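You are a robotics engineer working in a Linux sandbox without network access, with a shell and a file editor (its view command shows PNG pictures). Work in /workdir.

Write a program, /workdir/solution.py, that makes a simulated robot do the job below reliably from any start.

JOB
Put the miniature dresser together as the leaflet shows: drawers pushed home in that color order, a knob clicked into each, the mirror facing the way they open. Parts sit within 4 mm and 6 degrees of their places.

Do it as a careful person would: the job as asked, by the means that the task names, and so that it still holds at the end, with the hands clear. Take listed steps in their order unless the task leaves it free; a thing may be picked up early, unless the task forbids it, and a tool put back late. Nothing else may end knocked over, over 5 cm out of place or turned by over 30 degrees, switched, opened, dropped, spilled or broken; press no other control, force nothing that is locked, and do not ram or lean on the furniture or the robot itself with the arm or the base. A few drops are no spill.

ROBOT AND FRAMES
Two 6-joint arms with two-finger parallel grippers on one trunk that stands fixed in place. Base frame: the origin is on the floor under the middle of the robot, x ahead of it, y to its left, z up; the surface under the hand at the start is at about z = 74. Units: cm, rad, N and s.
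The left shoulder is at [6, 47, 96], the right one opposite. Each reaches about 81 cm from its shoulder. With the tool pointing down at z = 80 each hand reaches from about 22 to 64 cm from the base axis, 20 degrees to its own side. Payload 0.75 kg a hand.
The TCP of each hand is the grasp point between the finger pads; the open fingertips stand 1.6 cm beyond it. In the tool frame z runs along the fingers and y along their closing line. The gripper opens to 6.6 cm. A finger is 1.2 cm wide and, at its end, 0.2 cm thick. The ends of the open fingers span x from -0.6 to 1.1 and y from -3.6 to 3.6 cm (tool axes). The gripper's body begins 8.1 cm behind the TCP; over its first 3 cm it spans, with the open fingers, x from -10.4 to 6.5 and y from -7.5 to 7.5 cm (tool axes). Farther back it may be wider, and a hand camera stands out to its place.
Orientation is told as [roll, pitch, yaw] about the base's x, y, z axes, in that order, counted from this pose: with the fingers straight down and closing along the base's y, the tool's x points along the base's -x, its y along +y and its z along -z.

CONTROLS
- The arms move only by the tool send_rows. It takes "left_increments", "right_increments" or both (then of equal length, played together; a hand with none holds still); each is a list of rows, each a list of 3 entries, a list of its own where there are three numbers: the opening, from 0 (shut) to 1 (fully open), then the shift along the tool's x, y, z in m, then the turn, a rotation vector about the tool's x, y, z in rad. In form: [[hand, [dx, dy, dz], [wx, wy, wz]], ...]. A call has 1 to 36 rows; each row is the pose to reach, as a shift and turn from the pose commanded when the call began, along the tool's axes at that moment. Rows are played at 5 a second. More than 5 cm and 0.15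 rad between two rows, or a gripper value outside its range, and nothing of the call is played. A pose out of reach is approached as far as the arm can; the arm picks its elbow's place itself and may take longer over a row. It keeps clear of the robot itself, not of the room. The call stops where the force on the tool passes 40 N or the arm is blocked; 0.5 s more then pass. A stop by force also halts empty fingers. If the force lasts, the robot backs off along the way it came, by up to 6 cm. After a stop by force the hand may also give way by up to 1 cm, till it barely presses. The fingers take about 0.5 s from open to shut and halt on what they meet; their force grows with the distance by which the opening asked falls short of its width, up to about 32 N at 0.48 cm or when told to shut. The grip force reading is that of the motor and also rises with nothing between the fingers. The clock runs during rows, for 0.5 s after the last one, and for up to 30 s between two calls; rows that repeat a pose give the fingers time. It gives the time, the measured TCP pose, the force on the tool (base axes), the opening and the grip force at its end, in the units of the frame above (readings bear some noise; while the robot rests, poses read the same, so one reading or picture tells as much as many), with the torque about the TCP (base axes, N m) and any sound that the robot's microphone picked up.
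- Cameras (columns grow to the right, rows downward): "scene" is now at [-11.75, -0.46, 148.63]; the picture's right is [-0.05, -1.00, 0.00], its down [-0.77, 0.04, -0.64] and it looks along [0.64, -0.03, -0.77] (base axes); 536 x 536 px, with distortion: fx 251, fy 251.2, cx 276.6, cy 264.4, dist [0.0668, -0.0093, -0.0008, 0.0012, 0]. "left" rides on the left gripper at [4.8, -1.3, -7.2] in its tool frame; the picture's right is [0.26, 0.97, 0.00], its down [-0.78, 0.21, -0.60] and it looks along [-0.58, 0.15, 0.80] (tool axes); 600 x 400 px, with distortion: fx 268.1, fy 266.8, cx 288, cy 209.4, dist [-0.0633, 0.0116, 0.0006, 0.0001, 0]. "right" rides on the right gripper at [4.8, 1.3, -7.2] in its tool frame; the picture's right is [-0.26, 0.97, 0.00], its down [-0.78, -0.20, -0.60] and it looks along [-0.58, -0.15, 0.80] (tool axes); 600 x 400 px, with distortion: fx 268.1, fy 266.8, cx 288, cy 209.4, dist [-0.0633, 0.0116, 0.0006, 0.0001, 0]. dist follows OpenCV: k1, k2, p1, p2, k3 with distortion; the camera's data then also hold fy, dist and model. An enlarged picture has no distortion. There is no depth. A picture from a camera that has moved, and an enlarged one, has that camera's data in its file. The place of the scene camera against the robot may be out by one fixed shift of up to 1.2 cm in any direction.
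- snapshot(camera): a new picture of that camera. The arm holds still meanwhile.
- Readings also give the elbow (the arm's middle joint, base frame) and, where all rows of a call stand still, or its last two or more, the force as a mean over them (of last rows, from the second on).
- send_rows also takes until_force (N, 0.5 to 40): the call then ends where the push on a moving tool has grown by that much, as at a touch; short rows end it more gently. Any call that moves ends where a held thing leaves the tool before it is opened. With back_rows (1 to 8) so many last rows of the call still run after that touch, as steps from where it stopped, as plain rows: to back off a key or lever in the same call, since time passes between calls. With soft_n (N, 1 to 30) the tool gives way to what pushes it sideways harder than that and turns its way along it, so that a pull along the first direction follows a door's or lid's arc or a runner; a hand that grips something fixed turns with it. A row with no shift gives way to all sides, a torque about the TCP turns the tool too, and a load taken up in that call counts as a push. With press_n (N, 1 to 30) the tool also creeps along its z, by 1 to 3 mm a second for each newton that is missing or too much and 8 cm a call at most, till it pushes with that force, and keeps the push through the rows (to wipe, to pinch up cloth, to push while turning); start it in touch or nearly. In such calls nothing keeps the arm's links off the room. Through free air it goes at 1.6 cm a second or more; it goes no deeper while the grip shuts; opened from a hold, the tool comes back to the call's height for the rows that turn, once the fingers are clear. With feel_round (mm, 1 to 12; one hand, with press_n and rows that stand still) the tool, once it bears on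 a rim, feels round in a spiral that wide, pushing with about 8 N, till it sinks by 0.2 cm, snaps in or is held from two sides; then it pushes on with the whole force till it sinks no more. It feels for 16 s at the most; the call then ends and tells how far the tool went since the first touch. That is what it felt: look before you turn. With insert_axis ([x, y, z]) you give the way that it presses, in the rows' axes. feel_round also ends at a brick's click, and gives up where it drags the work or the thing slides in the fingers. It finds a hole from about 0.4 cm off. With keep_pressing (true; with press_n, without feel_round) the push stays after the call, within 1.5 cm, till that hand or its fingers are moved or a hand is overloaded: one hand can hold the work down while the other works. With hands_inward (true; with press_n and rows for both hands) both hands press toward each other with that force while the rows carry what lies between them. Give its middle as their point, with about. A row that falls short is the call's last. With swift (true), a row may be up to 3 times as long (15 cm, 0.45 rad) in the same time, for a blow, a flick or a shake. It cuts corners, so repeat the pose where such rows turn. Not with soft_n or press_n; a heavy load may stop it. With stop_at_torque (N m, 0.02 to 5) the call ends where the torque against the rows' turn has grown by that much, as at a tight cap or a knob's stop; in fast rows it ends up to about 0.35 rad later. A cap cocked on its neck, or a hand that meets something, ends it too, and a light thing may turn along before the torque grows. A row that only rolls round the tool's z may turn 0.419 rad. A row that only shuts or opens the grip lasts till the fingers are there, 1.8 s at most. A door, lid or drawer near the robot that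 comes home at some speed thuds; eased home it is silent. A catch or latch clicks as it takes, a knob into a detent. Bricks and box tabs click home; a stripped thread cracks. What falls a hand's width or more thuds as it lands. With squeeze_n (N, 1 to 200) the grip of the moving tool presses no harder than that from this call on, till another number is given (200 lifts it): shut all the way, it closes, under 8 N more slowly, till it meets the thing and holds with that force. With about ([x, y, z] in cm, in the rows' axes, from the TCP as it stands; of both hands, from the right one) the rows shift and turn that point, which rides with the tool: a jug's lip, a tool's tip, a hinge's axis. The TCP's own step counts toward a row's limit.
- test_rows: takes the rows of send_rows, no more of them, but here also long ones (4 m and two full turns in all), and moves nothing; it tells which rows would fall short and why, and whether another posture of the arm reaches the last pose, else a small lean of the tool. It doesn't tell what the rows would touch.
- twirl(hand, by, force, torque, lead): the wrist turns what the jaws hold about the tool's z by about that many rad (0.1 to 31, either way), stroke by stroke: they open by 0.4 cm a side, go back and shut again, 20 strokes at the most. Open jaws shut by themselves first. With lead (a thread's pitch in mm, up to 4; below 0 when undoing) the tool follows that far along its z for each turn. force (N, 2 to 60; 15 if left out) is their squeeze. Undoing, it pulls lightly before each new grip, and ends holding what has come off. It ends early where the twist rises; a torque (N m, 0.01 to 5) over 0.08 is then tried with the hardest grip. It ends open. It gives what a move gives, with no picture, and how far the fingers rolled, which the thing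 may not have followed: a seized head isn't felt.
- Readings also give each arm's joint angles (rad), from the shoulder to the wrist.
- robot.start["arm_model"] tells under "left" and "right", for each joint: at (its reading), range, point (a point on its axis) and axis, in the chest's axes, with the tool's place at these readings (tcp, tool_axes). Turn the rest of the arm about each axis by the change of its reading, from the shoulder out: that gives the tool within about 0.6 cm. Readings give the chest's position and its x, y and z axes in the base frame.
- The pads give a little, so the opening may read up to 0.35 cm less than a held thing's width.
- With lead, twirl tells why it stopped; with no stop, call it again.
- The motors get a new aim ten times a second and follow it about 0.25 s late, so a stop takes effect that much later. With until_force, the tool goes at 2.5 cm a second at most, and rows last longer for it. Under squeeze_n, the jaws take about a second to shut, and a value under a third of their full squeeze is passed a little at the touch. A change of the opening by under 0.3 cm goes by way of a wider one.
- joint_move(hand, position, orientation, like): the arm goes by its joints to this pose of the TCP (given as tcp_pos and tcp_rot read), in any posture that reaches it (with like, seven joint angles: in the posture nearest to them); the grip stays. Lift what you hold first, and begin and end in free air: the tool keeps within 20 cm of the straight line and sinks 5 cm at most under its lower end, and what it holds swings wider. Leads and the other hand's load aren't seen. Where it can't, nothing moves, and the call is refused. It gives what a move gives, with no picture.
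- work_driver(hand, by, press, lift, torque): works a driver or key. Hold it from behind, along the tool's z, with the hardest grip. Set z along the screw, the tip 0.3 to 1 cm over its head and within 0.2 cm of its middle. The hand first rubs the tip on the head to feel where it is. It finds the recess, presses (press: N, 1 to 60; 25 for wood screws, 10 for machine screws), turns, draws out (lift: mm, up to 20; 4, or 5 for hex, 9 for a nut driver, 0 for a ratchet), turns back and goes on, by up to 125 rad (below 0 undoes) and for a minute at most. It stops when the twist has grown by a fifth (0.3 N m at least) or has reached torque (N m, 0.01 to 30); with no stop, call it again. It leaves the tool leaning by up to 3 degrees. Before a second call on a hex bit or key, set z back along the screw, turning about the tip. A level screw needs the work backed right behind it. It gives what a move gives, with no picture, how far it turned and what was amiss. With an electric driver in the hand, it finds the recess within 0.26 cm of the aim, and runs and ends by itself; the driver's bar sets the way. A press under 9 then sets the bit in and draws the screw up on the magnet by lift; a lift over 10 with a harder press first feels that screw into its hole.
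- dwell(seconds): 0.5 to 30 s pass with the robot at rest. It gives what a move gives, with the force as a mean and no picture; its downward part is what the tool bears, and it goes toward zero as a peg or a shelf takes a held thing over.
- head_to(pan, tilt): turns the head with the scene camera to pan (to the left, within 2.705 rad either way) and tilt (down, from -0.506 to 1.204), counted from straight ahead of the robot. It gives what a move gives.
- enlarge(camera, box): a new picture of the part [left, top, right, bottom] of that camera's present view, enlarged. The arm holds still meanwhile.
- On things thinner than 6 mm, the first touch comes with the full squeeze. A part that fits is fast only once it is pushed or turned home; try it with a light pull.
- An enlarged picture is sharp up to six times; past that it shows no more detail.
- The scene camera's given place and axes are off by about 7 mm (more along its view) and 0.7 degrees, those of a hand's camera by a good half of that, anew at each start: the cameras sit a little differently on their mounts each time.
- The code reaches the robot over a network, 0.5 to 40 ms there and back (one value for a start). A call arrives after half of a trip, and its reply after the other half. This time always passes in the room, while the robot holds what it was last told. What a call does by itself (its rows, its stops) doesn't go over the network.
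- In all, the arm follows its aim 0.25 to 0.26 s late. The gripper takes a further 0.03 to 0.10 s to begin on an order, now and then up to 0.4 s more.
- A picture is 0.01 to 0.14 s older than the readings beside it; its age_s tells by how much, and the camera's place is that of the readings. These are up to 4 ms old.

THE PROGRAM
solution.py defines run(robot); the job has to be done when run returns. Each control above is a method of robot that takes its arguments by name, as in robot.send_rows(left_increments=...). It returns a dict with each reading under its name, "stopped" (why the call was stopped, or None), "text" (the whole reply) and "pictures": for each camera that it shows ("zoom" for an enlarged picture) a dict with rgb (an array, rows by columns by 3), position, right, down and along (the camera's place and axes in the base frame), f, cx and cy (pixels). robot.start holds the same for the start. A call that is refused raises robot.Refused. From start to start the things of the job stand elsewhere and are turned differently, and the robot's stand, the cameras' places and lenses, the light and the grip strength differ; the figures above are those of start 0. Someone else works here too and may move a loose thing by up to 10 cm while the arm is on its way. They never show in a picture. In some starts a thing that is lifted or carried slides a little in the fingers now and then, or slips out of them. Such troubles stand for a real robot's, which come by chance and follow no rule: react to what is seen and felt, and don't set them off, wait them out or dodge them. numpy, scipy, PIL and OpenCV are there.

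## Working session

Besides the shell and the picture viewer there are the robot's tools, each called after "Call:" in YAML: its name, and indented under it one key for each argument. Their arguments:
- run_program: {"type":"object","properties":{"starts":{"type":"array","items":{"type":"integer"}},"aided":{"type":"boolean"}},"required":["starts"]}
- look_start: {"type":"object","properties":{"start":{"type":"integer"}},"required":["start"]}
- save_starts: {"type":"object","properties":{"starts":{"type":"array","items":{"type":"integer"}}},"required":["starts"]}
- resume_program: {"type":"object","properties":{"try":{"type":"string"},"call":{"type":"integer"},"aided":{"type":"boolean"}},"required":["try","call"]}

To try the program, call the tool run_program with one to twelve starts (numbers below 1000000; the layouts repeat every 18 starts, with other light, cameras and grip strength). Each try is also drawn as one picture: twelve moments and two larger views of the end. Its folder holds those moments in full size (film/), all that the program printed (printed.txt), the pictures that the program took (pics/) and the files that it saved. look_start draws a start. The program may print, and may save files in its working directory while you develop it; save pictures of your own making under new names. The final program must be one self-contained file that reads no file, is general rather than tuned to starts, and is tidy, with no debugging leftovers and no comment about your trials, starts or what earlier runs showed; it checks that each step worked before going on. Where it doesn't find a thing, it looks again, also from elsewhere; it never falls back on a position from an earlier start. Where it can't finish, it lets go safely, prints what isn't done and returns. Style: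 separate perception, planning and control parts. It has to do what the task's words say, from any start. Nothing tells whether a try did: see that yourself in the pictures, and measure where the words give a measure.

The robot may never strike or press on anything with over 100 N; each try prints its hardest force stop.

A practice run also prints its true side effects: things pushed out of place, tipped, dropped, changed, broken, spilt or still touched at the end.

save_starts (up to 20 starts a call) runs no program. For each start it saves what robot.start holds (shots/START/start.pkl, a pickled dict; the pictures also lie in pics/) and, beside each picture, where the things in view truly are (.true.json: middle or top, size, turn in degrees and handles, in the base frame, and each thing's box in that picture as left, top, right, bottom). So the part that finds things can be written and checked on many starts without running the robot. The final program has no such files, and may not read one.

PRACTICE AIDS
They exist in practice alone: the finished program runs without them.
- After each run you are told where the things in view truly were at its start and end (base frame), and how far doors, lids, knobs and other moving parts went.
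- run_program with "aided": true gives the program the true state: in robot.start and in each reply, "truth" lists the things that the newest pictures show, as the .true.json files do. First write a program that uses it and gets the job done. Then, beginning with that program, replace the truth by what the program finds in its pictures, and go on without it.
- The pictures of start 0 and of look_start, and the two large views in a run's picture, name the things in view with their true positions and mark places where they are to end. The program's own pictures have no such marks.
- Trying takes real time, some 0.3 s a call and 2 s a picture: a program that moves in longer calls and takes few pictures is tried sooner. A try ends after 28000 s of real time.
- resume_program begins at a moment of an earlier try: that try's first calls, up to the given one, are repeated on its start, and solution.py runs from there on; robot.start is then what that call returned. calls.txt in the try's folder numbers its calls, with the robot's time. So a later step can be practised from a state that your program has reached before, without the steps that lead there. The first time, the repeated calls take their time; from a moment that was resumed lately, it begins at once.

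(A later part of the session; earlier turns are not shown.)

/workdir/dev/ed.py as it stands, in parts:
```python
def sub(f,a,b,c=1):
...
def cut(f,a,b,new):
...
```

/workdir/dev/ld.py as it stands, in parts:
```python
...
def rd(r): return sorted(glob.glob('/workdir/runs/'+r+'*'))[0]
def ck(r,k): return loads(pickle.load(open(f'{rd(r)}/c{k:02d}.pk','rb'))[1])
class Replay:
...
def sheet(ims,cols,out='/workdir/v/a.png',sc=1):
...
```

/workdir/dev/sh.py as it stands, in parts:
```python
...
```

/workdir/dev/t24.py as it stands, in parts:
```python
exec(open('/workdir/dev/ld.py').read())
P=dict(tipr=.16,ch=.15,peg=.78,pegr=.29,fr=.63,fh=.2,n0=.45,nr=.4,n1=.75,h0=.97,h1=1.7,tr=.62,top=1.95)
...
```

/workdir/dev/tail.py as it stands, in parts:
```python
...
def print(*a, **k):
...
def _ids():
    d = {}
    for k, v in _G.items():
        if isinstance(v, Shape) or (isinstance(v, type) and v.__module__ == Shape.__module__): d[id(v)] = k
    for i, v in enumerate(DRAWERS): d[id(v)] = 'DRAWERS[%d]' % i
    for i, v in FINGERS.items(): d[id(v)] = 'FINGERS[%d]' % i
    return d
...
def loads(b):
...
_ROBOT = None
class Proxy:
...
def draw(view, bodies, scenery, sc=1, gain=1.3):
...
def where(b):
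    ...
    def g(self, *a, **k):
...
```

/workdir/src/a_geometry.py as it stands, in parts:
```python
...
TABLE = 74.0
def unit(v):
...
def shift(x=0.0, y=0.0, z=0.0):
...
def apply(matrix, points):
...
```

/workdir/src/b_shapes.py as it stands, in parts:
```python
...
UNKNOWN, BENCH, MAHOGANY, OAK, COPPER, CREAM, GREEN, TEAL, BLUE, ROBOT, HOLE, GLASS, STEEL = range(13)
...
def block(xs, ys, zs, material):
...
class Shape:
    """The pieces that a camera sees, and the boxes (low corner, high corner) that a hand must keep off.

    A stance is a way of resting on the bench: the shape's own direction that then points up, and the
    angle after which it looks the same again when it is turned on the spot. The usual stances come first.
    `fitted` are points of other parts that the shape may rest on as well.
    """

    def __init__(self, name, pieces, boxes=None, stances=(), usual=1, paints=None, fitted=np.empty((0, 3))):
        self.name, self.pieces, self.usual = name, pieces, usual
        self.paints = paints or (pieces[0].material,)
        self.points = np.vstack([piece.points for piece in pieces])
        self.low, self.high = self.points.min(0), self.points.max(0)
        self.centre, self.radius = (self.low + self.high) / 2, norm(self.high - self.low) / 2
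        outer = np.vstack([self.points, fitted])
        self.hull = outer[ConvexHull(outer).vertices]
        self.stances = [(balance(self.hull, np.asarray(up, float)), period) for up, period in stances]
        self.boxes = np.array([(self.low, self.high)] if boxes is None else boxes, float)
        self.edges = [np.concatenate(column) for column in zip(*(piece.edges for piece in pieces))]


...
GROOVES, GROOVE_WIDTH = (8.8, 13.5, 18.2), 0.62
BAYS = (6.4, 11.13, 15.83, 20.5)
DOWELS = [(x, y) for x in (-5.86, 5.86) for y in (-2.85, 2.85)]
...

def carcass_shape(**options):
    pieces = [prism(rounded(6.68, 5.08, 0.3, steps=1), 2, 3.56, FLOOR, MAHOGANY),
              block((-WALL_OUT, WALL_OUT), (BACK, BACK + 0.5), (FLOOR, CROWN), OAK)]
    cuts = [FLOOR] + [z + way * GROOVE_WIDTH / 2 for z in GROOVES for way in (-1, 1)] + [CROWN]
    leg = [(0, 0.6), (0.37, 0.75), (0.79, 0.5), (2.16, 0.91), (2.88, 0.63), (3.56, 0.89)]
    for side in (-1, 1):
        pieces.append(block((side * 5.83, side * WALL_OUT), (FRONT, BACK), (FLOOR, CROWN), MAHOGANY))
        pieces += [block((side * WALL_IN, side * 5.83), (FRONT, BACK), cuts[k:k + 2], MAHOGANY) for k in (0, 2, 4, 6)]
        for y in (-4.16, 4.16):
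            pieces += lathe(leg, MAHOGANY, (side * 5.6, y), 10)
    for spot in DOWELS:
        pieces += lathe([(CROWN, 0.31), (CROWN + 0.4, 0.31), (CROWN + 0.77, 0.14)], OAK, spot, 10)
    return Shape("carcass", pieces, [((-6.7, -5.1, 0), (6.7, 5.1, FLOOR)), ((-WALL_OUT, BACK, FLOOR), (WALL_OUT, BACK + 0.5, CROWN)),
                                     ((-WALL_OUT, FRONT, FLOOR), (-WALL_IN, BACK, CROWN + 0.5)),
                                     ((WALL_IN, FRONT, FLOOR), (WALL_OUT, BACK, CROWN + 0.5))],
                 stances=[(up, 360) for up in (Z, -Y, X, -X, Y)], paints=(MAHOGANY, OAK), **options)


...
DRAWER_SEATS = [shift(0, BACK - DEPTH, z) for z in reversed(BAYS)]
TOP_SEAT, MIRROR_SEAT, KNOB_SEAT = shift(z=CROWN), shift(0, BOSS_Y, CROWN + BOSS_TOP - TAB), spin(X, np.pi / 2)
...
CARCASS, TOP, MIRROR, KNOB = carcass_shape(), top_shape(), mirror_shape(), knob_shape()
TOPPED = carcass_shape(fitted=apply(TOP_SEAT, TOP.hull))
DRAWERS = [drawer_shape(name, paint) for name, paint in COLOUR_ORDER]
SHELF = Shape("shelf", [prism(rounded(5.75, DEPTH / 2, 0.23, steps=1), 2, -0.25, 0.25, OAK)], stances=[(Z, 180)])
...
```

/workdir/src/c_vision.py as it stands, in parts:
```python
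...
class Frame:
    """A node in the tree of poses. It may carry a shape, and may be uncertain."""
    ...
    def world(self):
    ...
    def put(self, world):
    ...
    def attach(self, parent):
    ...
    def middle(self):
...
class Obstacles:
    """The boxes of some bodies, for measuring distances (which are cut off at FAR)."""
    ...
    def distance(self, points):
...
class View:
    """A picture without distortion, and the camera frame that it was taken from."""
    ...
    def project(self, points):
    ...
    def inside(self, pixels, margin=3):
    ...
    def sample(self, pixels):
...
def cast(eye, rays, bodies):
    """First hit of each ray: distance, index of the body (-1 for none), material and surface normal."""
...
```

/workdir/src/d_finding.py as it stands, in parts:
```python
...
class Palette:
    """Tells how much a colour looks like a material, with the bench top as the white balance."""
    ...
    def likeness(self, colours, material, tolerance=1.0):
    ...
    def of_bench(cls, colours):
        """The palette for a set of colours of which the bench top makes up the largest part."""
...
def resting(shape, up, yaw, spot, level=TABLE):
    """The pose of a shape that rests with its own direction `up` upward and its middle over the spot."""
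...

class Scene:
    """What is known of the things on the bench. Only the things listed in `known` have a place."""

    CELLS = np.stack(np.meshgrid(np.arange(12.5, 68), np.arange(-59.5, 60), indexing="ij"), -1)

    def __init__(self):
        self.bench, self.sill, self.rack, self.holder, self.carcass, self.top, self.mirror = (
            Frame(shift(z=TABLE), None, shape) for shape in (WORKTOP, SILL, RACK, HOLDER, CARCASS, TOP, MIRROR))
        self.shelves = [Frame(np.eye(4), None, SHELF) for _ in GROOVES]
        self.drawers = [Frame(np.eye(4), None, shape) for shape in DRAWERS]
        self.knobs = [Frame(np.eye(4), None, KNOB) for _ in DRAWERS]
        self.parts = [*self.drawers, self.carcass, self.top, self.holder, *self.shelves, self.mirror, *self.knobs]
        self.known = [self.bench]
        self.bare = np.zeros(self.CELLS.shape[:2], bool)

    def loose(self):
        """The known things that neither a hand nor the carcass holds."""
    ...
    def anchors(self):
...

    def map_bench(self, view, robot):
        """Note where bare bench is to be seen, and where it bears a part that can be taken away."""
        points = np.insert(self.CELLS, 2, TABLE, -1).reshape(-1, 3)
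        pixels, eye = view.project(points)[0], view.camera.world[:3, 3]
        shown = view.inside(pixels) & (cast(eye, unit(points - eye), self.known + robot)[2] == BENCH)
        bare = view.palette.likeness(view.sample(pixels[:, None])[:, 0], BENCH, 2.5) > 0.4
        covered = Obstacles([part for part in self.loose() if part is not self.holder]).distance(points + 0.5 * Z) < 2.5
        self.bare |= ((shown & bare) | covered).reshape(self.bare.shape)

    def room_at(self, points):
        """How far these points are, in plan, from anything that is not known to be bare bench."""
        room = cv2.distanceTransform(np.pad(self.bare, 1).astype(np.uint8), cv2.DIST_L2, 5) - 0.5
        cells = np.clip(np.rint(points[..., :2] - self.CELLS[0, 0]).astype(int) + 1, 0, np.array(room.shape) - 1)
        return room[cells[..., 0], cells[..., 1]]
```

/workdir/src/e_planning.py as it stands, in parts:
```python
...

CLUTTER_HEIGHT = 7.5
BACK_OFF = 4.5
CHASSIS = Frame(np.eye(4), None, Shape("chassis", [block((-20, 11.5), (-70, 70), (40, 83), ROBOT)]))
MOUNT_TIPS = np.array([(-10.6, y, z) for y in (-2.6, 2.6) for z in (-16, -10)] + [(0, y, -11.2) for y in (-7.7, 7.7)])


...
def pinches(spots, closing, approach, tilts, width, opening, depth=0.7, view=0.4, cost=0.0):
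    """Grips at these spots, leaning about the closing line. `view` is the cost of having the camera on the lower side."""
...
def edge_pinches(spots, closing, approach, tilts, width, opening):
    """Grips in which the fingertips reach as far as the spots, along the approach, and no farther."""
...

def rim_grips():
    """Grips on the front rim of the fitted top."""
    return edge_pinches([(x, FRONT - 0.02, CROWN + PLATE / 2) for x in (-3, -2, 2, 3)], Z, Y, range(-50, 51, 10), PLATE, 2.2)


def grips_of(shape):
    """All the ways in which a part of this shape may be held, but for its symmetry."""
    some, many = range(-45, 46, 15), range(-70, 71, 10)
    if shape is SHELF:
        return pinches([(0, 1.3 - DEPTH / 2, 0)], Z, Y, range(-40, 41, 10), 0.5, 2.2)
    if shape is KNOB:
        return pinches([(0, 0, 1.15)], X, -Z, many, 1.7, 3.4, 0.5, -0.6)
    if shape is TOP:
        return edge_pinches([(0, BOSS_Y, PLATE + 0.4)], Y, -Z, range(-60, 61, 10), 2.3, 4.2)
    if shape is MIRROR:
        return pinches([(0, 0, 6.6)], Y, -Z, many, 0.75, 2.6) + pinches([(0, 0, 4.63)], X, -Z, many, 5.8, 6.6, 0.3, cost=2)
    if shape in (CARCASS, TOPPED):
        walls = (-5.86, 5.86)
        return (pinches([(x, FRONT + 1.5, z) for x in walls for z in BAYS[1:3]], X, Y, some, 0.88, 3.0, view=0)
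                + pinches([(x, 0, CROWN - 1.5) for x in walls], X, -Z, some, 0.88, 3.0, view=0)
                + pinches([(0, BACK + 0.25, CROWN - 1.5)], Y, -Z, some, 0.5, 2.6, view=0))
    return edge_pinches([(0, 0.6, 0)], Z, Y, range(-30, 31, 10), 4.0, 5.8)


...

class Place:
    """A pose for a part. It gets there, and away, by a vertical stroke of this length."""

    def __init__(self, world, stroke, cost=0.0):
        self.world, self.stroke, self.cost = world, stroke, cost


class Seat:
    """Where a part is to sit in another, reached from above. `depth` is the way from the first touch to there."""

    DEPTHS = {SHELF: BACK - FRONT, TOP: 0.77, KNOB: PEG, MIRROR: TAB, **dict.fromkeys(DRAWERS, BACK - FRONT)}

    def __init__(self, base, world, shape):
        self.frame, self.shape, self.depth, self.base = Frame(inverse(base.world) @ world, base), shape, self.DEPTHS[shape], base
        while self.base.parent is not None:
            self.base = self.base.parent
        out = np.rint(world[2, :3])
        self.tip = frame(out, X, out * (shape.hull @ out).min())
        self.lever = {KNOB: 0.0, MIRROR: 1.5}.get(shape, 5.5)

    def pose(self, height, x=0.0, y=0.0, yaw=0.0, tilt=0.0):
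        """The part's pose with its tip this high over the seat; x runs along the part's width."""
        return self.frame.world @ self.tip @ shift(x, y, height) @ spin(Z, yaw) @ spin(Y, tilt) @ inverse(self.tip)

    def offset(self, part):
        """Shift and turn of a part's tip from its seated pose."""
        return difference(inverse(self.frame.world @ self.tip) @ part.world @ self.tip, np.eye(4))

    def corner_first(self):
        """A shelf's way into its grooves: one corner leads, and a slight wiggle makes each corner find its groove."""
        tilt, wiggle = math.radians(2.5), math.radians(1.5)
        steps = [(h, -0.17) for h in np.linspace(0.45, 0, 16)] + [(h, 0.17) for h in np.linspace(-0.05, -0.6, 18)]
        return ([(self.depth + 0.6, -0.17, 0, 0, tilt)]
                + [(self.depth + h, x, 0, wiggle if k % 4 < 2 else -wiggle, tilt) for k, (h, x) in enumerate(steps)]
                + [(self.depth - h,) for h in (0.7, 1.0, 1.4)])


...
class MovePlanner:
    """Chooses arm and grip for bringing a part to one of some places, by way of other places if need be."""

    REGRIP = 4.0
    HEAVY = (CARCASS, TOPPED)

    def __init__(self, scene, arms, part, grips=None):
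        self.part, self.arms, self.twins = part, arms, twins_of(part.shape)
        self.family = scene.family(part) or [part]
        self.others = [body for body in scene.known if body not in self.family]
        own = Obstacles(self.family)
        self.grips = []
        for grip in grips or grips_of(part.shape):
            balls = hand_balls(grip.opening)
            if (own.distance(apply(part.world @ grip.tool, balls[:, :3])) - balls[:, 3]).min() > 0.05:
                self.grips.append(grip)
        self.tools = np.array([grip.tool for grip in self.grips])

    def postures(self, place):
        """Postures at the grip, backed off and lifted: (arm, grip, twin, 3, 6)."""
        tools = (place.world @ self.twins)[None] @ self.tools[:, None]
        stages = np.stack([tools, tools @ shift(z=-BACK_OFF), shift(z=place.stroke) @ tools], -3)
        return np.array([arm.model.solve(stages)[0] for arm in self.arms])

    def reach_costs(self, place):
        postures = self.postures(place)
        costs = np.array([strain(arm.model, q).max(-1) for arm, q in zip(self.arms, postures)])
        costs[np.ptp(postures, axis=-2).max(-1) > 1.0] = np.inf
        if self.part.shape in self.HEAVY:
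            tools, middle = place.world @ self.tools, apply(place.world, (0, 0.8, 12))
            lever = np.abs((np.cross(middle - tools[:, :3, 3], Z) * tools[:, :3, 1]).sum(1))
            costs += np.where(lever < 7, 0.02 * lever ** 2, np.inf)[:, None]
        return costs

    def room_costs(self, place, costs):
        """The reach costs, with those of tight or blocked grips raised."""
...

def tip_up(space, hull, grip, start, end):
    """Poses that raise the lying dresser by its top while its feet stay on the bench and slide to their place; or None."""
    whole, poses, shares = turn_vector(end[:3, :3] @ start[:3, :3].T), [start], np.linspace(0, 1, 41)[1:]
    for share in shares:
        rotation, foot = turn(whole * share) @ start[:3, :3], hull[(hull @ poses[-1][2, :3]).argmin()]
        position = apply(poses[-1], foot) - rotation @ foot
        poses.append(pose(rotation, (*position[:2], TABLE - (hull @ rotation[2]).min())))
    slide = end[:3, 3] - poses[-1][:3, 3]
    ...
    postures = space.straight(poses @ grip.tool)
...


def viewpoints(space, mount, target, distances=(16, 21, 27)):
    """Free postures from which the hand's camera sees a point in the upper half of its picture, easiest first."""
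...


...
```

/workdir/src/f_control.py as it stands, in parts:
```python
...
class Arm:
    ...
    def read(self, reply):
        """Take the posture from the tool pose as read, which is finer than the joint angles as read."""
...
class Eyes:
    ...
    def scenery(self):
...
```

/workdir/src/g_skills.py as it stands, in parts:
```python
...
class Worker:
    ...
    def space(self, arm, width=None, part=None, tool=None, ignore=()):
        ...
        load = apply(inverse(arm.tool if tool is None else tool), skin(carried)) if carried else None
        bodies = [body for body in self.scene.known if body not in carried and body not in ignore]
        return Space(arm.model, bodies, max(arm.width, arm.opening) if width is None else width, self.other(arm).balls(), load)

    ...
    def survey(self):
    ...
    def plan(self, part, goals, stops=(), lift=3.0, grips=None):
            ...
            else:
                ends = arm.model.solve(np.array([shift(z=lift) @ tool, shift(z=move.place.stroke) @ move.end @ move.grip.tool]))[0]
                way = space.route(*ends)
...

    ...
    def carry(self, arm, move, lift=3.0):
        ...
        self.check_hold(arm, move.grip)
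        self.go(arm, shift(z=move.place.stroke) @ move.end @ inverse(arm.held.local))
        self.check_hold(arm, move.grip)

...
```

View /workdir/start0/pics/000_scene.png

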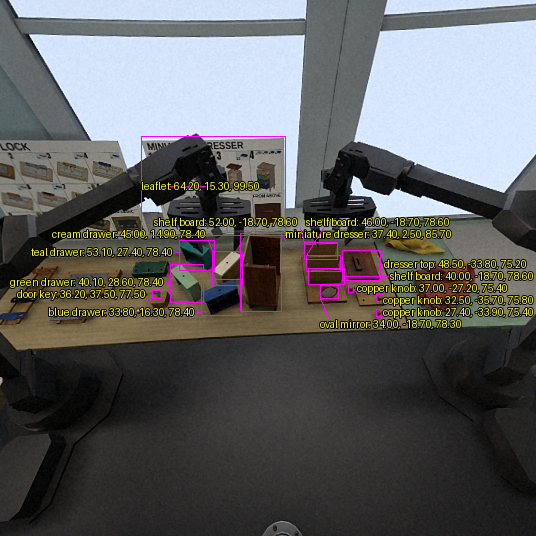

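```bash
cd /workdir; cp -r src src_planA; cat > /tmp/e1.py <<'EOF'
exec(open('/workdir/dev/ed.py').read())
# shapes
sub('b','''    `fitted` are points of other parts that the shape may rest on as well.
''','')
sub('b',', paints=None, fitted=np.empty((0, 3))):',', paints=None):')
sub('b','''        outer = np.vstack([self.points, fitted])
        self.hull = outer[ConvexHull(outer).vertices]
''','''        self.hull = self.points[ConvexHull(self.points).vertices]
''')
sub('b','def carcass_shape(**options):','def carcass_shape():')
sub('b',', paints=(MAHOGANY, OAK), **options)',', paints=(MAHOGANY, OAK))')
sub('b','TOPPED = carcass_shape(fitted=apply(TOP_SEAT, TOP.hull))\n','')
sub('b','BAYS = (6.4, 11.13, 15.83, 20.5)','BAYS = (6.27, 10.98, 15.68, 20.38)')
# planning
cut('e','def rim_grips','def grips_of','')
cut('e','def tip_up','def viewpoints','')
sub('e','if shape in (CARCASS, TOPPED):','if shape is CARCASS:')
sub('e','    HEAVY = (CARCASS, TOPPED)\n','')
sub('e','if self.part.shape in self.HEAVY:','if self.part.shape is CARCASS:')
sub('e','''    return edge_pinches([(0, 0.6, 0)], Z, Y, range(-30, 31, 10), 4.0, 5.8)
''','''    return edge_pinches([(0, 0.6, 0)], Z, Y, range(-30, 31, 10), 4.0, 5.8) + [
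        grip for tilt, y in ((40, 4.5), (45, 4.0), (50, 3.6), (55, 3.25), (60, 2.95))
        for grip in pinches([(x, y, 1.0) for x in (-5.05, 5.05)], X, Y, [-tilt], 0.3, 2.2, view=1.0, cost=0.5 * y - 2)]
''')
cut('e','class Place:','class Seat:','''class Place:
    """A pose for a part. It gets there by a straight stroke of this length, from the direction `out`."""

    def __init__(self, world, stroke, cost=0.0, out=Z):
        self.world, self.cost, self.out, self.lift = world, cost, out, shift(*(stroke * out))


''')
sub('e','shift(z=place.stroke) @ tools','place.lift @ tools')
sub('g','shift(z=move.place.stroke) @ move.end @ move.grip.tool','move.place.lift @ move.end @ move.grip.tool')
sub('g','shift(z=move.place.stroke) @ move.end @ inverse','move.place.lift @ move.end @ inverse')
EOF
python /tmp/e1.py; sed -i 's/^    for i, v in enumerate(DRAWERS): d\[id(v)\]/    for i, v in enumerate(DRAWERS): d[id(v)]/' dev/tail.py
cat > dev/t30.py <<'EOF'
exec(open('/workdir/dev/ld.py').read())
TOPPED=CARCASS
job=ck('013_start1',6); S=job.scene; W=job.worker
print(job.site.start); [print(where(b)) for b in S.known]
S.top.parent=S.carcass; S.top.local=TOP_SEAT
drawers=list(S.drawers); S.known=[b for b in S.known if b not in drawers]
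def cost(part,place,arm,sel=None):
    P=MovePlanner(S,[W.arms[arm]],part)
    c=P.room_costs(place,P.reach_costs(place))[0].min(-1)+[g.cost for g in P.grips]
    if sel: c=np.where([sel(g) for g in P.grips],c,np.inf)
    return c.min()
y0=job.site.start[1]
for yaw in (-30,-15,0,15,30):
  for x in (31,35,39,43):
    S.carcass.put(resting(CARCASS,Z,np.radians(yaw)-np.pi/2,(x,y0))); w=S.carcass.world; out=-w[:3,1]
    row=[]
    for sel in (lambda g:g.width>1,lambda g:g.width<1):
        row.append([cost(drawers[k],Place(w@DRAWER_SEATS[k]@shift(0,-5.6,.25),5.5,0,out),0,sel) for k in range(4)])
    for d,s in zip(drawers,DRAWER_SEATS): d.parent,d.local=S.carcass,s
    S.known+=drawers
    row.append([cost(S.knobs[0],Place(w@DRAWER_SEATS[k]@KNOB_SEAT,2.8,0,out),1) for k in range(4)])
    row.append([cost(S.top,Place(w@TOP_SEAT,2.8),0),cost(S.top,Place(w@TOP_SEAT,2.8),1),cost(S.mirror,Place(w@MIRROR_SEAT,3.2),1)])
    S.known=[b for b in S.known if b not in drawers]
    for d in drawers: d.attach(None)
    print(yaw,x,*[np.array(r).round(1) for r in row])
EOF
python dev/t30.py
```

```text
[26. -3.]
bench [43.   0.  72.5] z[0. 0. 1.] x[1. 0. 0.]
rack [ 43.4 -19.6  74.8] z[-0. -0.  1.] x[1.   0.01 0.  ]
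mirror [ 34.5 -19.7  78.3] z[ 0. -0.  1.] x[ 0.01 -1.   -0.  ]
shelf [34.7 -3.2 79.2] z[-1.    0.    0.02] x[ 0.  1. -0.]
shelf [39.4 -3.2 79.1] z[-1.    0.    0.02] x[ 0.  1. -0.]
shelf [44.1 -3.3 79. ] z[-1.    0.    0.02] x[ 0.  1. -0.]
sill [ 66.  -58.6  84.4] z[0. 0. 1.] x[1. 0. 0.]
green [33.3 25.4 78.5] z[ 0.14 -0.99  0.  ] x[-0.99 -0.14 -0.  ]
teal [48.6 22.3 78.4] z[ 0.12  0.99 -0.  ] x[ 0.99 -0.12  0.  ]
blue [40.5 14.  78.5] z[ 0.08 -1.   -0.  ] x[-1.   -0.08 -0.  ]
carcass [37.6 -3.2 79. ] z[ 1.   -0.   -0.02] x[-0. -1.  0.]
top [ 50.1 -33.5  75.2] z[0. 0. 1.] x[ 1.   -0.02 -0.  ]
holder [ 35.6 -34.2  74.6] z[-0.  0.  1.] x[1.   0.01 0.  ]
knob [ 28.5 -30.2  75.4] z[-0. -0.  1.] x[1.   0.01 0.  ]
knob [ 29.5 -17.3  75.4] z[ 0. -0.  1.] x[ 1.  0. -0.]
knob [ 38.2 -31.8  75.7] z[-0. -0.  1.] x[-0.37 -0.93 -0.  ]
cream [53.4 11.5 78.4] z[ 0.98 -0.19  0.  ] x[-0.19 -0.98 -0.  ]
knob [ 37.1 -41.8  75.4] z[-0.  0.  1.] x[ 1.   -0.01  0.  ]
-30 31 [0.1 inf inf inf] [0.5 0.4 0.5 1.3] [1.4 1.1 1.4 3.4] [0.5 0.6 0.6]
-30 35 [0.1 0.6 inf inf] [0.5 0.4 0.5 1.4] [1.2 1.1 1.4 2.2] [0.7 0.6 0.6]
-30 39 [0.1 0.2 inf inf] [0.5 0.5 0.5 1.3] [1.2 1.1 1.3 1.5] [1.1 0.7 0.7]
-30 43 [0.1 0.1 2.2 inf] [0.5 0.5 0.5 1.3] [1.2 1.1 1.3 1.5] [3.1 0.8 0.8]
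-15 31 [0.1 inf inf inf] [0.5 0.4 0.5 1.5] [0.9 0.8 1.2 3.1] [0.4 0.6 0.6]
-15 35 [0.1 inf inf inf] [0.5 0.4 0.5 1.2] [0.8 0.8 1.2 1.9] [0.5 0.5 0.5]
-15 39 [0.1 0.3 inf inf] [0.5 0.4 0.5 1.2] [0.8 0.8 1.2 1.5] [0.6 0.4 0.5]
-15 43 [0.1 0.1 inf inf] [0.5 0.4 0.5 1.2] [0.7 0.8 0.9 1.1] [0.9 0.4 0.5]
0 31 [0.2 inf inf inf] [0.5 0.4 0.4 1.5] [0.6 0.8 1.2 4.1] [0.3 0.3 0.3]
0 35 [0.2 inf inf inf] [0.5 0.4 0.4 1.1] [0.6 0.6 1.2 1.7] [0.4 0.3 0.3]
0 39 [0.1 1.4 inf inf] [0.5 0.4 0.4 1.1] [0.6 0.6 1.2 1.5] [0.5 0.4 0.4]
0 43 [0.1 0.1 inf inf] [0.5 0.4 0.4 1.1] [0.6 0.6 0.7 1. ] [0.6 0.4 0.5]
15 31 [0.4 inf inf inf] [0.7 0.5 0.5 1.5] [0.6 0.8 1.2 2.4] [0.6 0.3 0.3]
15 35 [0.4 inf inf inf] [0.6 0.5 0.5 1.5] [0.6 0.6 1.2 1.6] [0.5 0.3 0.4]
15 39 [0.3 inf inf inf] [0.7 0.5 0.5 1.2] [0.6 0.6 1.1 1.5] [0.5 0.4 0.5]
15 43 [0.3 0.4 inf inf] [0.7 0.5 0.5 1.2] [0.6 0.6 0.6 1. ] [0.6 0.6 0.8]
30 31 [2.3 inf inf inf] [1.8 1.  0.8 2.2] [0.7 0.7 1.2 2.2] [0.7 0.3 0.4]
30 35 [1.9 inf inf inf] [2.1 1.  0.8 2.2] [0.7 0.7 1.3 1.6] [0.7 0.4 0.6]
30 39 [1.7 3.4 inf inf] [3.3 1.2 1.  2.4] [0.7 0.6 0.7 1.1] [0.8 0.7 0.9]
30 43 [1.7 2.6 inf inf] [inf 1.9 1.3 2.9] [0.6 0.6 0.7 1. ] [0.9 1.2 1.6]
```

```bash
cd /workdir; grep -n "def from_truth" -A22 dev/vt.py; grep -n "def tr_of" -A10 dev/vt.py; cat dev/t15.py | head -30; ls shots/0 shots/0/pics; python - <<'EOF'
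import json,glob
for n in range(18):
    T=json.load(open(glob.glob(f'/workdir/shots/{n}/pics/*scene.true.json')[0]))
    T=T if isinstance(T,list) else T.get('things',T)
    print(n,' '.join('%s(%.0f,%.0f|%.0f)'%(t['name'].split()[0][:2]+t['name'].split()[-1][:2],t['centre'][0],t['centre'][1],t['yaw']) for t in T if any(k in t['name'] for k in ('drawer','dresser','mirror'))))
EOF
```

```text
9:def from_truth(things,S):
10-    B=[]
11-    for t in things:
12-        n=t['name']; c=np.array(t['centre']); R=turn(Z*np.radians(t.get('yaw',0)))
13-        key=[k for k,w in (('carcass','miniature'),('top','dresser top'),('shelf','shelf'),('mirror','mirror'),('knob','knob'),('cream','cream d'),('green','green d'),('teal','teal d'),('blue','blue d')) if w in n]
14-        if not key: continue
15-        k=key[0]
16-        if k=='shelf': R=R@turn(-X*np.pi/2)
17-        if k in ('cream','green','teal','blue'): R=R@turn(-X*np.pi/2)
18-        if k=='carcass' and t['tilt']>45: R=R@turn(-X*np.radians(t['tilt']))
19-        if k=='knob' and t['tilt']>20:
20-            if t['tilt']<170: continue
21-            R=R@turn(X*np.pi)
22-        B.append(Frame(pose(R,c-R@S[k].centre),None,S[k]))
23-        if k=='mirror':
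24-            B.append(Frame(shift(c[0]+8.88,c[1],74),None,S['rack'])); B.append(Frame(shift(c[0]+1,c[1]-14.5,74),None,S['holder']))
25-    return B
26-def draw(view,bodies,scenery,sc=1,gain=1.3):
27-    im=cv2.resize(np.clip(view.image[...,::-1]*gain,0,255).astype(np.uint8),None,fx=sc,fy=sc,interpolation=cv2.INTER_CUBIC)
28-    for b in bodies:
29-        o=Outline(view,b,scenery)
30-        if not len(o.edge): continue
31-        o.measure(4); q=(np.minimum(o.strength/.5,1)*np.exp(-.5*(o.found/1.2)**2)).max(1)
48:def tr_of(s):
49-    L=[t for f in glob.glob(f'/workdir/shots/{s}/pics/*.true.json') for t in json.load(open(f))['things']]
50-    p=f'/workdir/runs/006_start{s}/survey.pkl'; out=[]
51-    if os.path.exists(p):
52-        t=pickle.load(open(p,'rb'))['truth']; L+=t if isinstance(t,list) else t['things']
53-    for t in L:
54-        if not any(u['name']==t['name'] and np.linalg.norm(np.array(u['centre'])-t['centre'])<1 for u in out): out.append(t)
55-    return out
56-def dims_step(fits,D,keys,make=make,prior=.15,reach=4,blurs=(1.5,1.1)):
57-    """one GN step on shared dims; each fit has own freedoms (eliminated by Schur)"""
58-    S=make(D); Sp=[make(dict(D,**{k:D[k]+.01})) for k in keys]
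exec(open('/workdir/dev/ld.py').read())
ims=[]
for r in sys.argv[1:]:
    r,n=r.split(':'); b,pics,truth=pickle.load(open(f'{rd(r)}/s{int(n):04d}.pk','rb')); _ROBOT=Replay(pics[-1:]); job=loads(b); E=job.worker.eyes; S=job.scene
    v=View(_ROBOT.pics[0],E.camera)
    spots = np.stack(np.meshgrid(np.arange(25, 50), np.arange(-35, 36), [TABLE]), -1).reshape(-1, 1, 3)
    E.palette=v.palette=E.palette or Palette.of_bench(v.sample(v.project(spots)[0])[:, 0])
    E.panorama=lambda:v
    t=time.time(); E.survey(); print(r,'%.1fs'%(time.time()-t),[p.name for p in S.parts if p not in S.known])
    F=Fit([v],S.anchors(),[Freedom(E.camera,.01,.01)],E.scenery()); F.polish()
    for k in S.knobs:
        if k in S.known: print('  ',where(k),quality(F,k))
    ims.append(draw(v,S.anchors(),E.scenery(),2)[300:900,1100:])
sheet(ims,1)
shots/0:
pics
start.pkl

shots/0/pics:
000_left.json
000_left.png
000_left.true.json
000_right.json
000_right.png
000_right.true.json
000_scene.json
000_scene.png
000_scene.true.json
0 midr(37,2|-9) drto(48,-34|-2) ovmi(34,-19|-90) bldr(34,16|115) tedr(53,27|60) grdr(40,29|42) crdr(45,15|-36)
1 midr(50,-2|-90) drto(49,-33|-2) ovmi(34,-19|-90) bldr(40,15|-176) tedr(49,23|-8) grdr(33,26|-172) crdr(53,12|-102)
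2 midr(50,-12|-90) drto(50,-43|0) ovmi(34,-29|-90) bldr(36,15|-90) tedr(51,16|76) grdr(30,-2|117) crdr(46,2|-31)
3 midr(55,-9|-93) drto(53,-42|-163) ovmi(39,-24|-90) bldr(42,20|111) tedr(50,4|2) grdr(58,19|99) crdr(46,-7|92)
4 midr(45,0|92) drto(50,-28|0) ovmi(34,-14|-90) bldr(36,17|-178) tedr(46,26|81) grdr(35,33|-125) crdr(52,12|-171)
5 midr(50,2|-89) drto(48,-30|-5) ovmi(34,-14|-90) bldr(39,3|109) tedr(52,32|-84) grdr(33,21|-89) crdr(52,13|-12)
6 midr(35,3|-157) drto(49,-35|175) ovmi(34,-19|-90) bldr(50,31|-24) tedr(45,18|-12) grdr(32,24|-33) crdr(50,-2|-79)
7 midr(50,-2|-90) drto(50,-33|0) ovmi(34,-19|-90) bldr(38,19|163) tedr(51,12|-56) grdr(49,30|-5) crdr(33,-0|-93)
8 midr(50,-3|-87) drto(49,-36|-22) ovmi(34,-19|-90) bldr(39,11|-142) tedr(46,34|179) grdr(34,30|-180) crdr(49,22|-24)
9 midr(44,-4|-88) drto(50,-35|0) ovmi(34,-19|-90) bldr(37,12|-109) tedr(49,26|-106) grdr(34,25|-90) crdr(49,13|-92)
10 midr(55,-3|-98) drto(54,-41|59) ovmi(39,-24|-90) bldr(45,0|90) tedr(55,19|-79) grdr(48,20|78) crdr(36,14|37)
11 midr(40,3|3) drto(54,-28|1) ovmi(39,-14|-90) bldr(40,17|-100) tedr(58,28|-82) grdr(46,30|-68) crdr(58,16|-17)
12 midr(52,2|99) drto(54,-29|-1) ovmi(39,-14|-90) bldr(38,7|-62) tedr(59,29|97) grdr(43,28|78) crdr(56,17|-90)
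13 midr(54,7|-87) drto(55,-23|0) ovmi(39,-9|-90) bldr(48,22|-156) tedr(47,39|-52) grdr(33,14|-101) crdr(36,30|55)
14 midr(49,10|-85) drto(49,-24|3) ovmi(34,-9|-90) bldr(36,20|7) tedr(47,34|42) grdr(34,37|-3) crdr(50,21|179)
15 midr(53,3|93) drto(53,-28|-4) ovmi(39,-14|-90) bldr(36,-0|-125) tedr(58,19|-85) grdr(46,30|34) crdr(46,19|20)
16 midr(38,2|-119) drto(46,-39|177) ovmi(34,-19|-90) bldr(30,27|-79) tedr(34,14|-1) grdr(47,26|9) crdr(53,4|40)
17 midr(52,7|-73) drto(54,-28|0) ovmi(39,-14|-90) bldr(38,15|120) tedr(51,32|118) grdr(35,33|-50) crdr(54,21|-164)
```

```bash
cd /workdir; ls runs/010_start0 runs/011_start7 | grep -E "^(s|c)" | tr '\n' ' '; python dev/sh.py 011_start7 1 0.9 $(ls runs/011_start7 | grep -E "^s.*jpg" | tail -1 | sed 's/s0*//; s/.jpg//')
```

```text
c00.pk c01.pk c99.pk calls.txt s0010.jpg s0010.pk solution.py c00.pk c01.pk c02.pk c03.pk c99.pk calls.txt s0010.jpg s0010.pk s0047.jpg s0047.pk s0064.jpg s0064.pk s0087.jpg s0087.pk solution.py 
```

View /workdir/v/a.png

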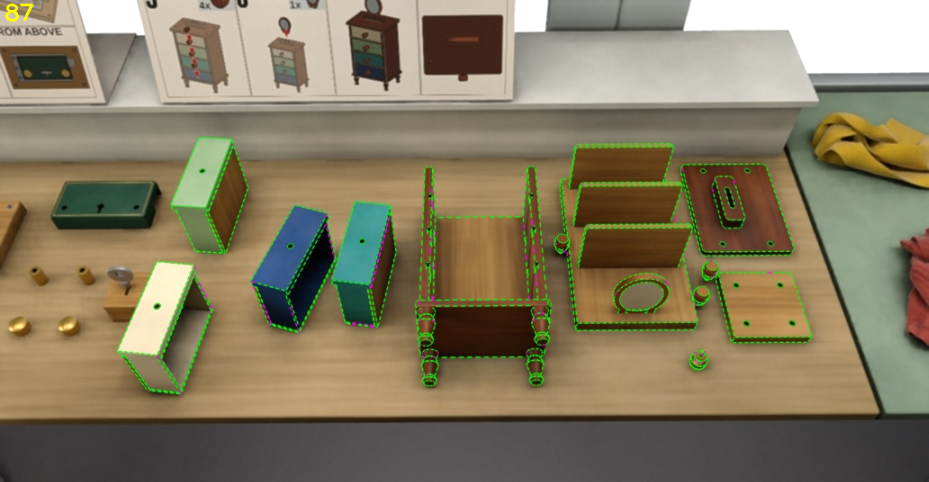

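```bash
cd /workdir; cat > /tmp/e2.py <<'EOF'
exec(open('/workdir/dev/ed.py').read())
sub('e','CLUTTER_HEIGHT = 7.5\n','')
sub('d','''class Scene:
''','''CLUTTER_HEIGHT = 7.5


class Scene:
''')
sub('d','''        self.bare = np.zeros(self.CELLS.shape[:2], bool)
''','''        self.bare, self.cluttered = np.zeros((2, *self.CELLS.shape[:2]), bool)
        self.clutter = []
''')
sub('d','''        self.bare |= ((shown & bare) | covered).reshape(self.bare.shape)
''','''        shown, bare, covered = (mask.reshape(self.bare.shape) for mask in (shown, bare, covered))
        self.bare |= (shown & bare) | covered
        self.cluttered = np.where(shown, ~bare & np.maximum.accumulate(self.bare, 0), self.cluttered) & ~covered
        patches = cv2.morphologyEx(self.cluttered.astype(np.uint8), cv2.MORPH_OPEN, np.ones((3, 3), np.uint8))
        self.clutter = []
        for column, row, columns, rows, _ in cv2.connectedComponentsWithStats(patches)[2][1:]:
            patch = Shape("clutter", [block((0, rows), (0, columns), (0, CLUTTER_HEIGHT), UNKNOWN)])
            self.clutter.append(Frame(shift(*self.CELLS[row, column] - 0.5, TABLE), None, patch))
''')
sub('d','"""Note where bare bench is to be seen, and where it bears a part that can be taken away."""','"""Note where the bench is bare or bears a part that can be taken away, and where other things lie on it."""')
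sub('e','self.others = [body for body in scene.known if body not in self.family]','self.others = [body for body in scene.known + scene.clutter if body not in self.family]')
sub('g','bodies = [body for body in self.scene.known if body not in carried','bodies = [body for body in self.scene.known + self.scene.clutter if body not in carried')
EOF
python /tmp/e2.py
cat >> dev/ld.py <<'EOF'
TOPPED=CARCASS
Scene.cluttered=np.zeros(Scene.CELLS.shape[:2],bool); Scene.clutter=[]
EOF
cat > dev/t31.py <<'EOF'
exec(open('/workdir/dev/ld.py').read())
ims=[]
for r in sys.argv[1:]:
    r,n=r.split(':'); b,pics,truth=pickle.load(open(f'{rd(r)}/s{int(n):04d}.pk','rb')); _ROBOT=Replay(pics[-1:]); job=loads(b); E=job.worker.eyes; S=job.scene
    v=View(_ROBOT.pics[0],E.camera)
    spots = np.stack(np.meshgrid(np.arange(25, 50), np.arange(-35, 36), [TABLE]), -1).reshape(-1, 1, 3)
    E.palette=v.palette=E.palette or Palette.of_bench(v.sample(v.project(spots)[0])[:, 0])
    E.panorama=lambda:v
    t=time.time(); E.survey(); print(r,'%.1fs'%(time.time()-t),[p.name for p in S.parts if p not in S.known],[(c.middle[:2].round(0).tolist(),(c.shape.high[:2]).tolist()) for c in S.clutter])
    im=draw(v,S.anchors(),E.scenery(),1)
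    for c in S.clutter:
        p=v.project(apply(c.world,c.shape.points[:4]))[0].astype(np.int32); cv2.polylines(im,[p],True,(0,0,255),1)
    ims.append(im[100:])
sheet(ims,2,sc=.8)
EOF
python dev/t31.py 010_start0:10 010_start1:10 010_start4:10 010_start7:10 011_start7:87 014_start1:246
```

```text
010_start0 9.7s ['knob'] [([51.0, 44.0], [8.0, 13.0]), ([63.0, -25.0], [10.0, 38.0]), ([63.0, 36.0], [10.0, 48.0])]
010_start1 12.3s [] [([36.0, 37.0], [3.0, 4.0]), ([57.0, -55.0], [22.0, 8.0]), ([51.0, 44.0], [8.0, 13.0]), ([64.0, 28.0], [9.0, 8.0]), ([63.0, 46.0], [10.0, 27.0]), ([62.0, -42.0], [4.0, 5.0]), ([62.0, -34.0], [4.0, 10.0]), ([62.0, -14.0], [3.0, 3.0]), ([67.0, -20.0], [2.0, 4.0]), ([67.0, 10.0], [2.0, 3.0])]
010_start4 7.6s ['knob'] [([34.0, 44.0], [3.0, 3.0]), ([50.0, 50.0], [7.0, 13.0]), ([60.0, -48.0], [13.0, 9.0]), ([62.0, -24.0], [9.0, 29.0]), ([62.0, 35.0], [11.0, 50.0]), ([64.0, -58.0], [5.0, 4.0]), ([64.0, 1.0], [4.0, 14.0])]
010_start7 5.4s [] [([34.0, 38.0], [3.0, 5.0]), ([49.0, 45.0], [8.0, 12.0]), ([60.0, -34.0], [5.0, 7.0]), ([62.0, 32.0], [11.0, 55.0])]
011_start7 0.4s [] [([34.0, 39.0], [3.0, 4.0]), ([49.0, 45.0], [8.0, 12.0]), ([62.0, -36.0], [9.0, 9.0]), ([62.0, 32.0], [11.0, 57.0]), ([63.0, -21.0], [6.0, 6.0]), ([64.0, -52.0], [3.0, 3.0])]
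014_start1 0.3s [] [([36.0, 37.0], [3.0, 4.0]), ([57.0, -54.0], [22.0, 9.0]), ([51.0, 44.0], [8.0, 13.0]), ([63.0, 40.0], [10.0, 41.0]), ([67.0, 14.0], [2.0, 5.0])]
```

View /workdir/v/a.png

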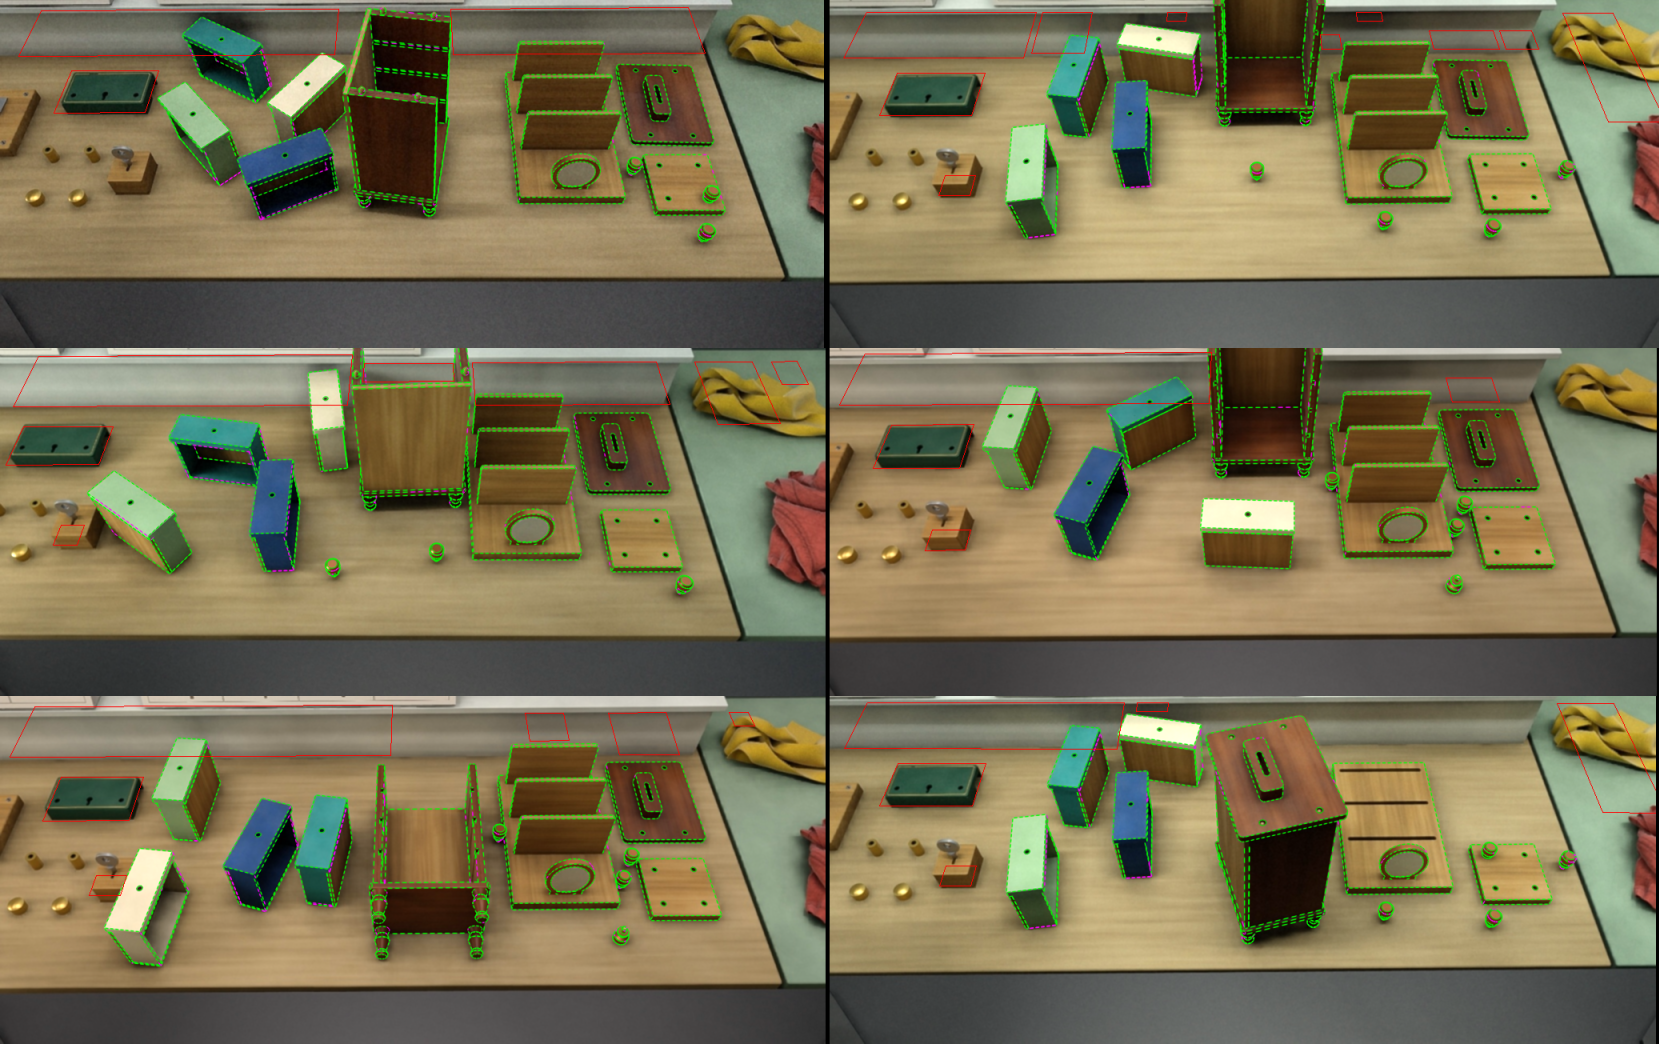

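```bash
cd /workdir; cat > /tmp/e3.py <<'EOF'
exec(open('/workdir/dev/ed.py').read())
cut('d','    def map_bench','    def room_at','''    def map_bench(self, view, robot):
        """Note where the bench is bare or bears a part that can be taken away, and where other things lie on it."""
        points, grid = np.insert(self.CELLS, 2, TABLE, -1), self.bare.shape
        pixels, eye = view.project(points)[0], view.camera.world[:3, 3]
        open_bench = (cast(eye, unit(points - eye).reshape(-1, 3), self.known + robot)[2] == BENCH).reshape(grid)
        shown = cv2.erode((open_bench & view.inside(pixels)).astype(np.uint8), np.ones((3, 3))).astype(bool)
        colours = view.sample(pixels)
        wooden = view.palette.likeness(colours, BENCH, 2.5) > 0.4
        logs, counted = np.log(colours + 8), (shown & wooden).astype(np.float32)[..., None]
        miss = logs - cv2.blur(logs * counted, (15, 15)) / (cv2.blur(counted, (15, 15))[..., None] + 1e-6)
        plain = wooden & (np.abs(miss[..., 0] - miss[..., 2]) < 0.13) & (np.abs(miss.mean(-1)) < 0.2)
        covered = Obstacles([part for part in self.loose() if part is not self.holder]).distance(points + 0.5 * Z) < 2.5
        self.bare |= (shown & wooden) | covered
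        on_bench = np.maximum.accumulate(self.bare, 0) & (points[..., 0] < self.sill.world[0, 3] - 2)
        self.cluttered = np.where(shown, ~plain & on_bench, self.cluttered) & ~covered
        self.clutter = []
        patches = cv2.morphologyEx(self.cluttered.astype(np.uint8), cv2.MORPH_CLOSE, np.ones((3, 3), np.uint8))
        for column, row, columns, rows, area in cv2.connectedComponentsWithStats(patches)[2][1:]:
            if area > 5 and min(rows, columns) > 2:
                patch = block((0, rows), (0, columns), (0, min(CLUTTER_HEIGHT, max(rows, columns))), UNKNOWN)
                self.clutter.append(Frame(shift(*self.CELLS[row, column] - 0.5, TABLE), None, Shape("clutter", [patch])))

''')
sub('d','''np.pad(self.bare, 1).astype(np.uint8)''','''np.pad(self.bare & (Obstacles(self.clutter).distance(np.insert(self.CELLS, 2, TABLE, -1)) > 0), 1).astype(np.uint8)''')
EOF
python /tmp/e3.py; python dev/t31.py 010_start0:10 010_start1:10 010_start4:10 010_start7:10 011_start7:87 014_start1:246
```

```text
010_start0 10.1s ['knob'] [([32.0, 44.0], [3.0, 3.0]), ([37.0, 39.0], [8.0, 12.0]), ([47.0, 46.0], [16.0, 23.0])]
010_start1 12.5s [] [([38.0, 40.0], [8.0, 11.0]), ([46.0, -54.0], [19.0, 7.0]), ([48.0, -43.0], [15.0, 4.0]), ([50.0, 48.0], [9.0, 21.0])]
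010_start4 8.1s ['knob'] [([37.0, 4.0], [34.0, 84.0]), ([32.0, 50.0], [3.0, 3.0]), ([43.0, -48.0], [22.0, 9.0]), ([37.0, 46.0], [10.0, 11.0]), ([50.0, 51.0], [9.0, 18.0])]
010_start7 5.5s [] [([32.0, 44.0], [3.0, 3.0]), ([36.0, 40.0], [8.0, 12.0]), ([48.0, 48.0], [10.0, 20.0])]
011_start7 0.4s [] [([32.0, 44.0], [3.0, 3.0]), ([32.0, 50.0], [3.0, 3.0]), ([36.0, 42.0], [8.0, 8.0]), ([48.0, 48.0], [11.0, 20.0]), ([49.0, -56.0], [10.0, 4.0])]
014_start1 0.3s [] [([38.0, 40.0], [8.0, 11.0]), ([46.0, -53.0], [19.0, 4.0]), ([48.0, 48.0], [13.0, 21.0])]
```

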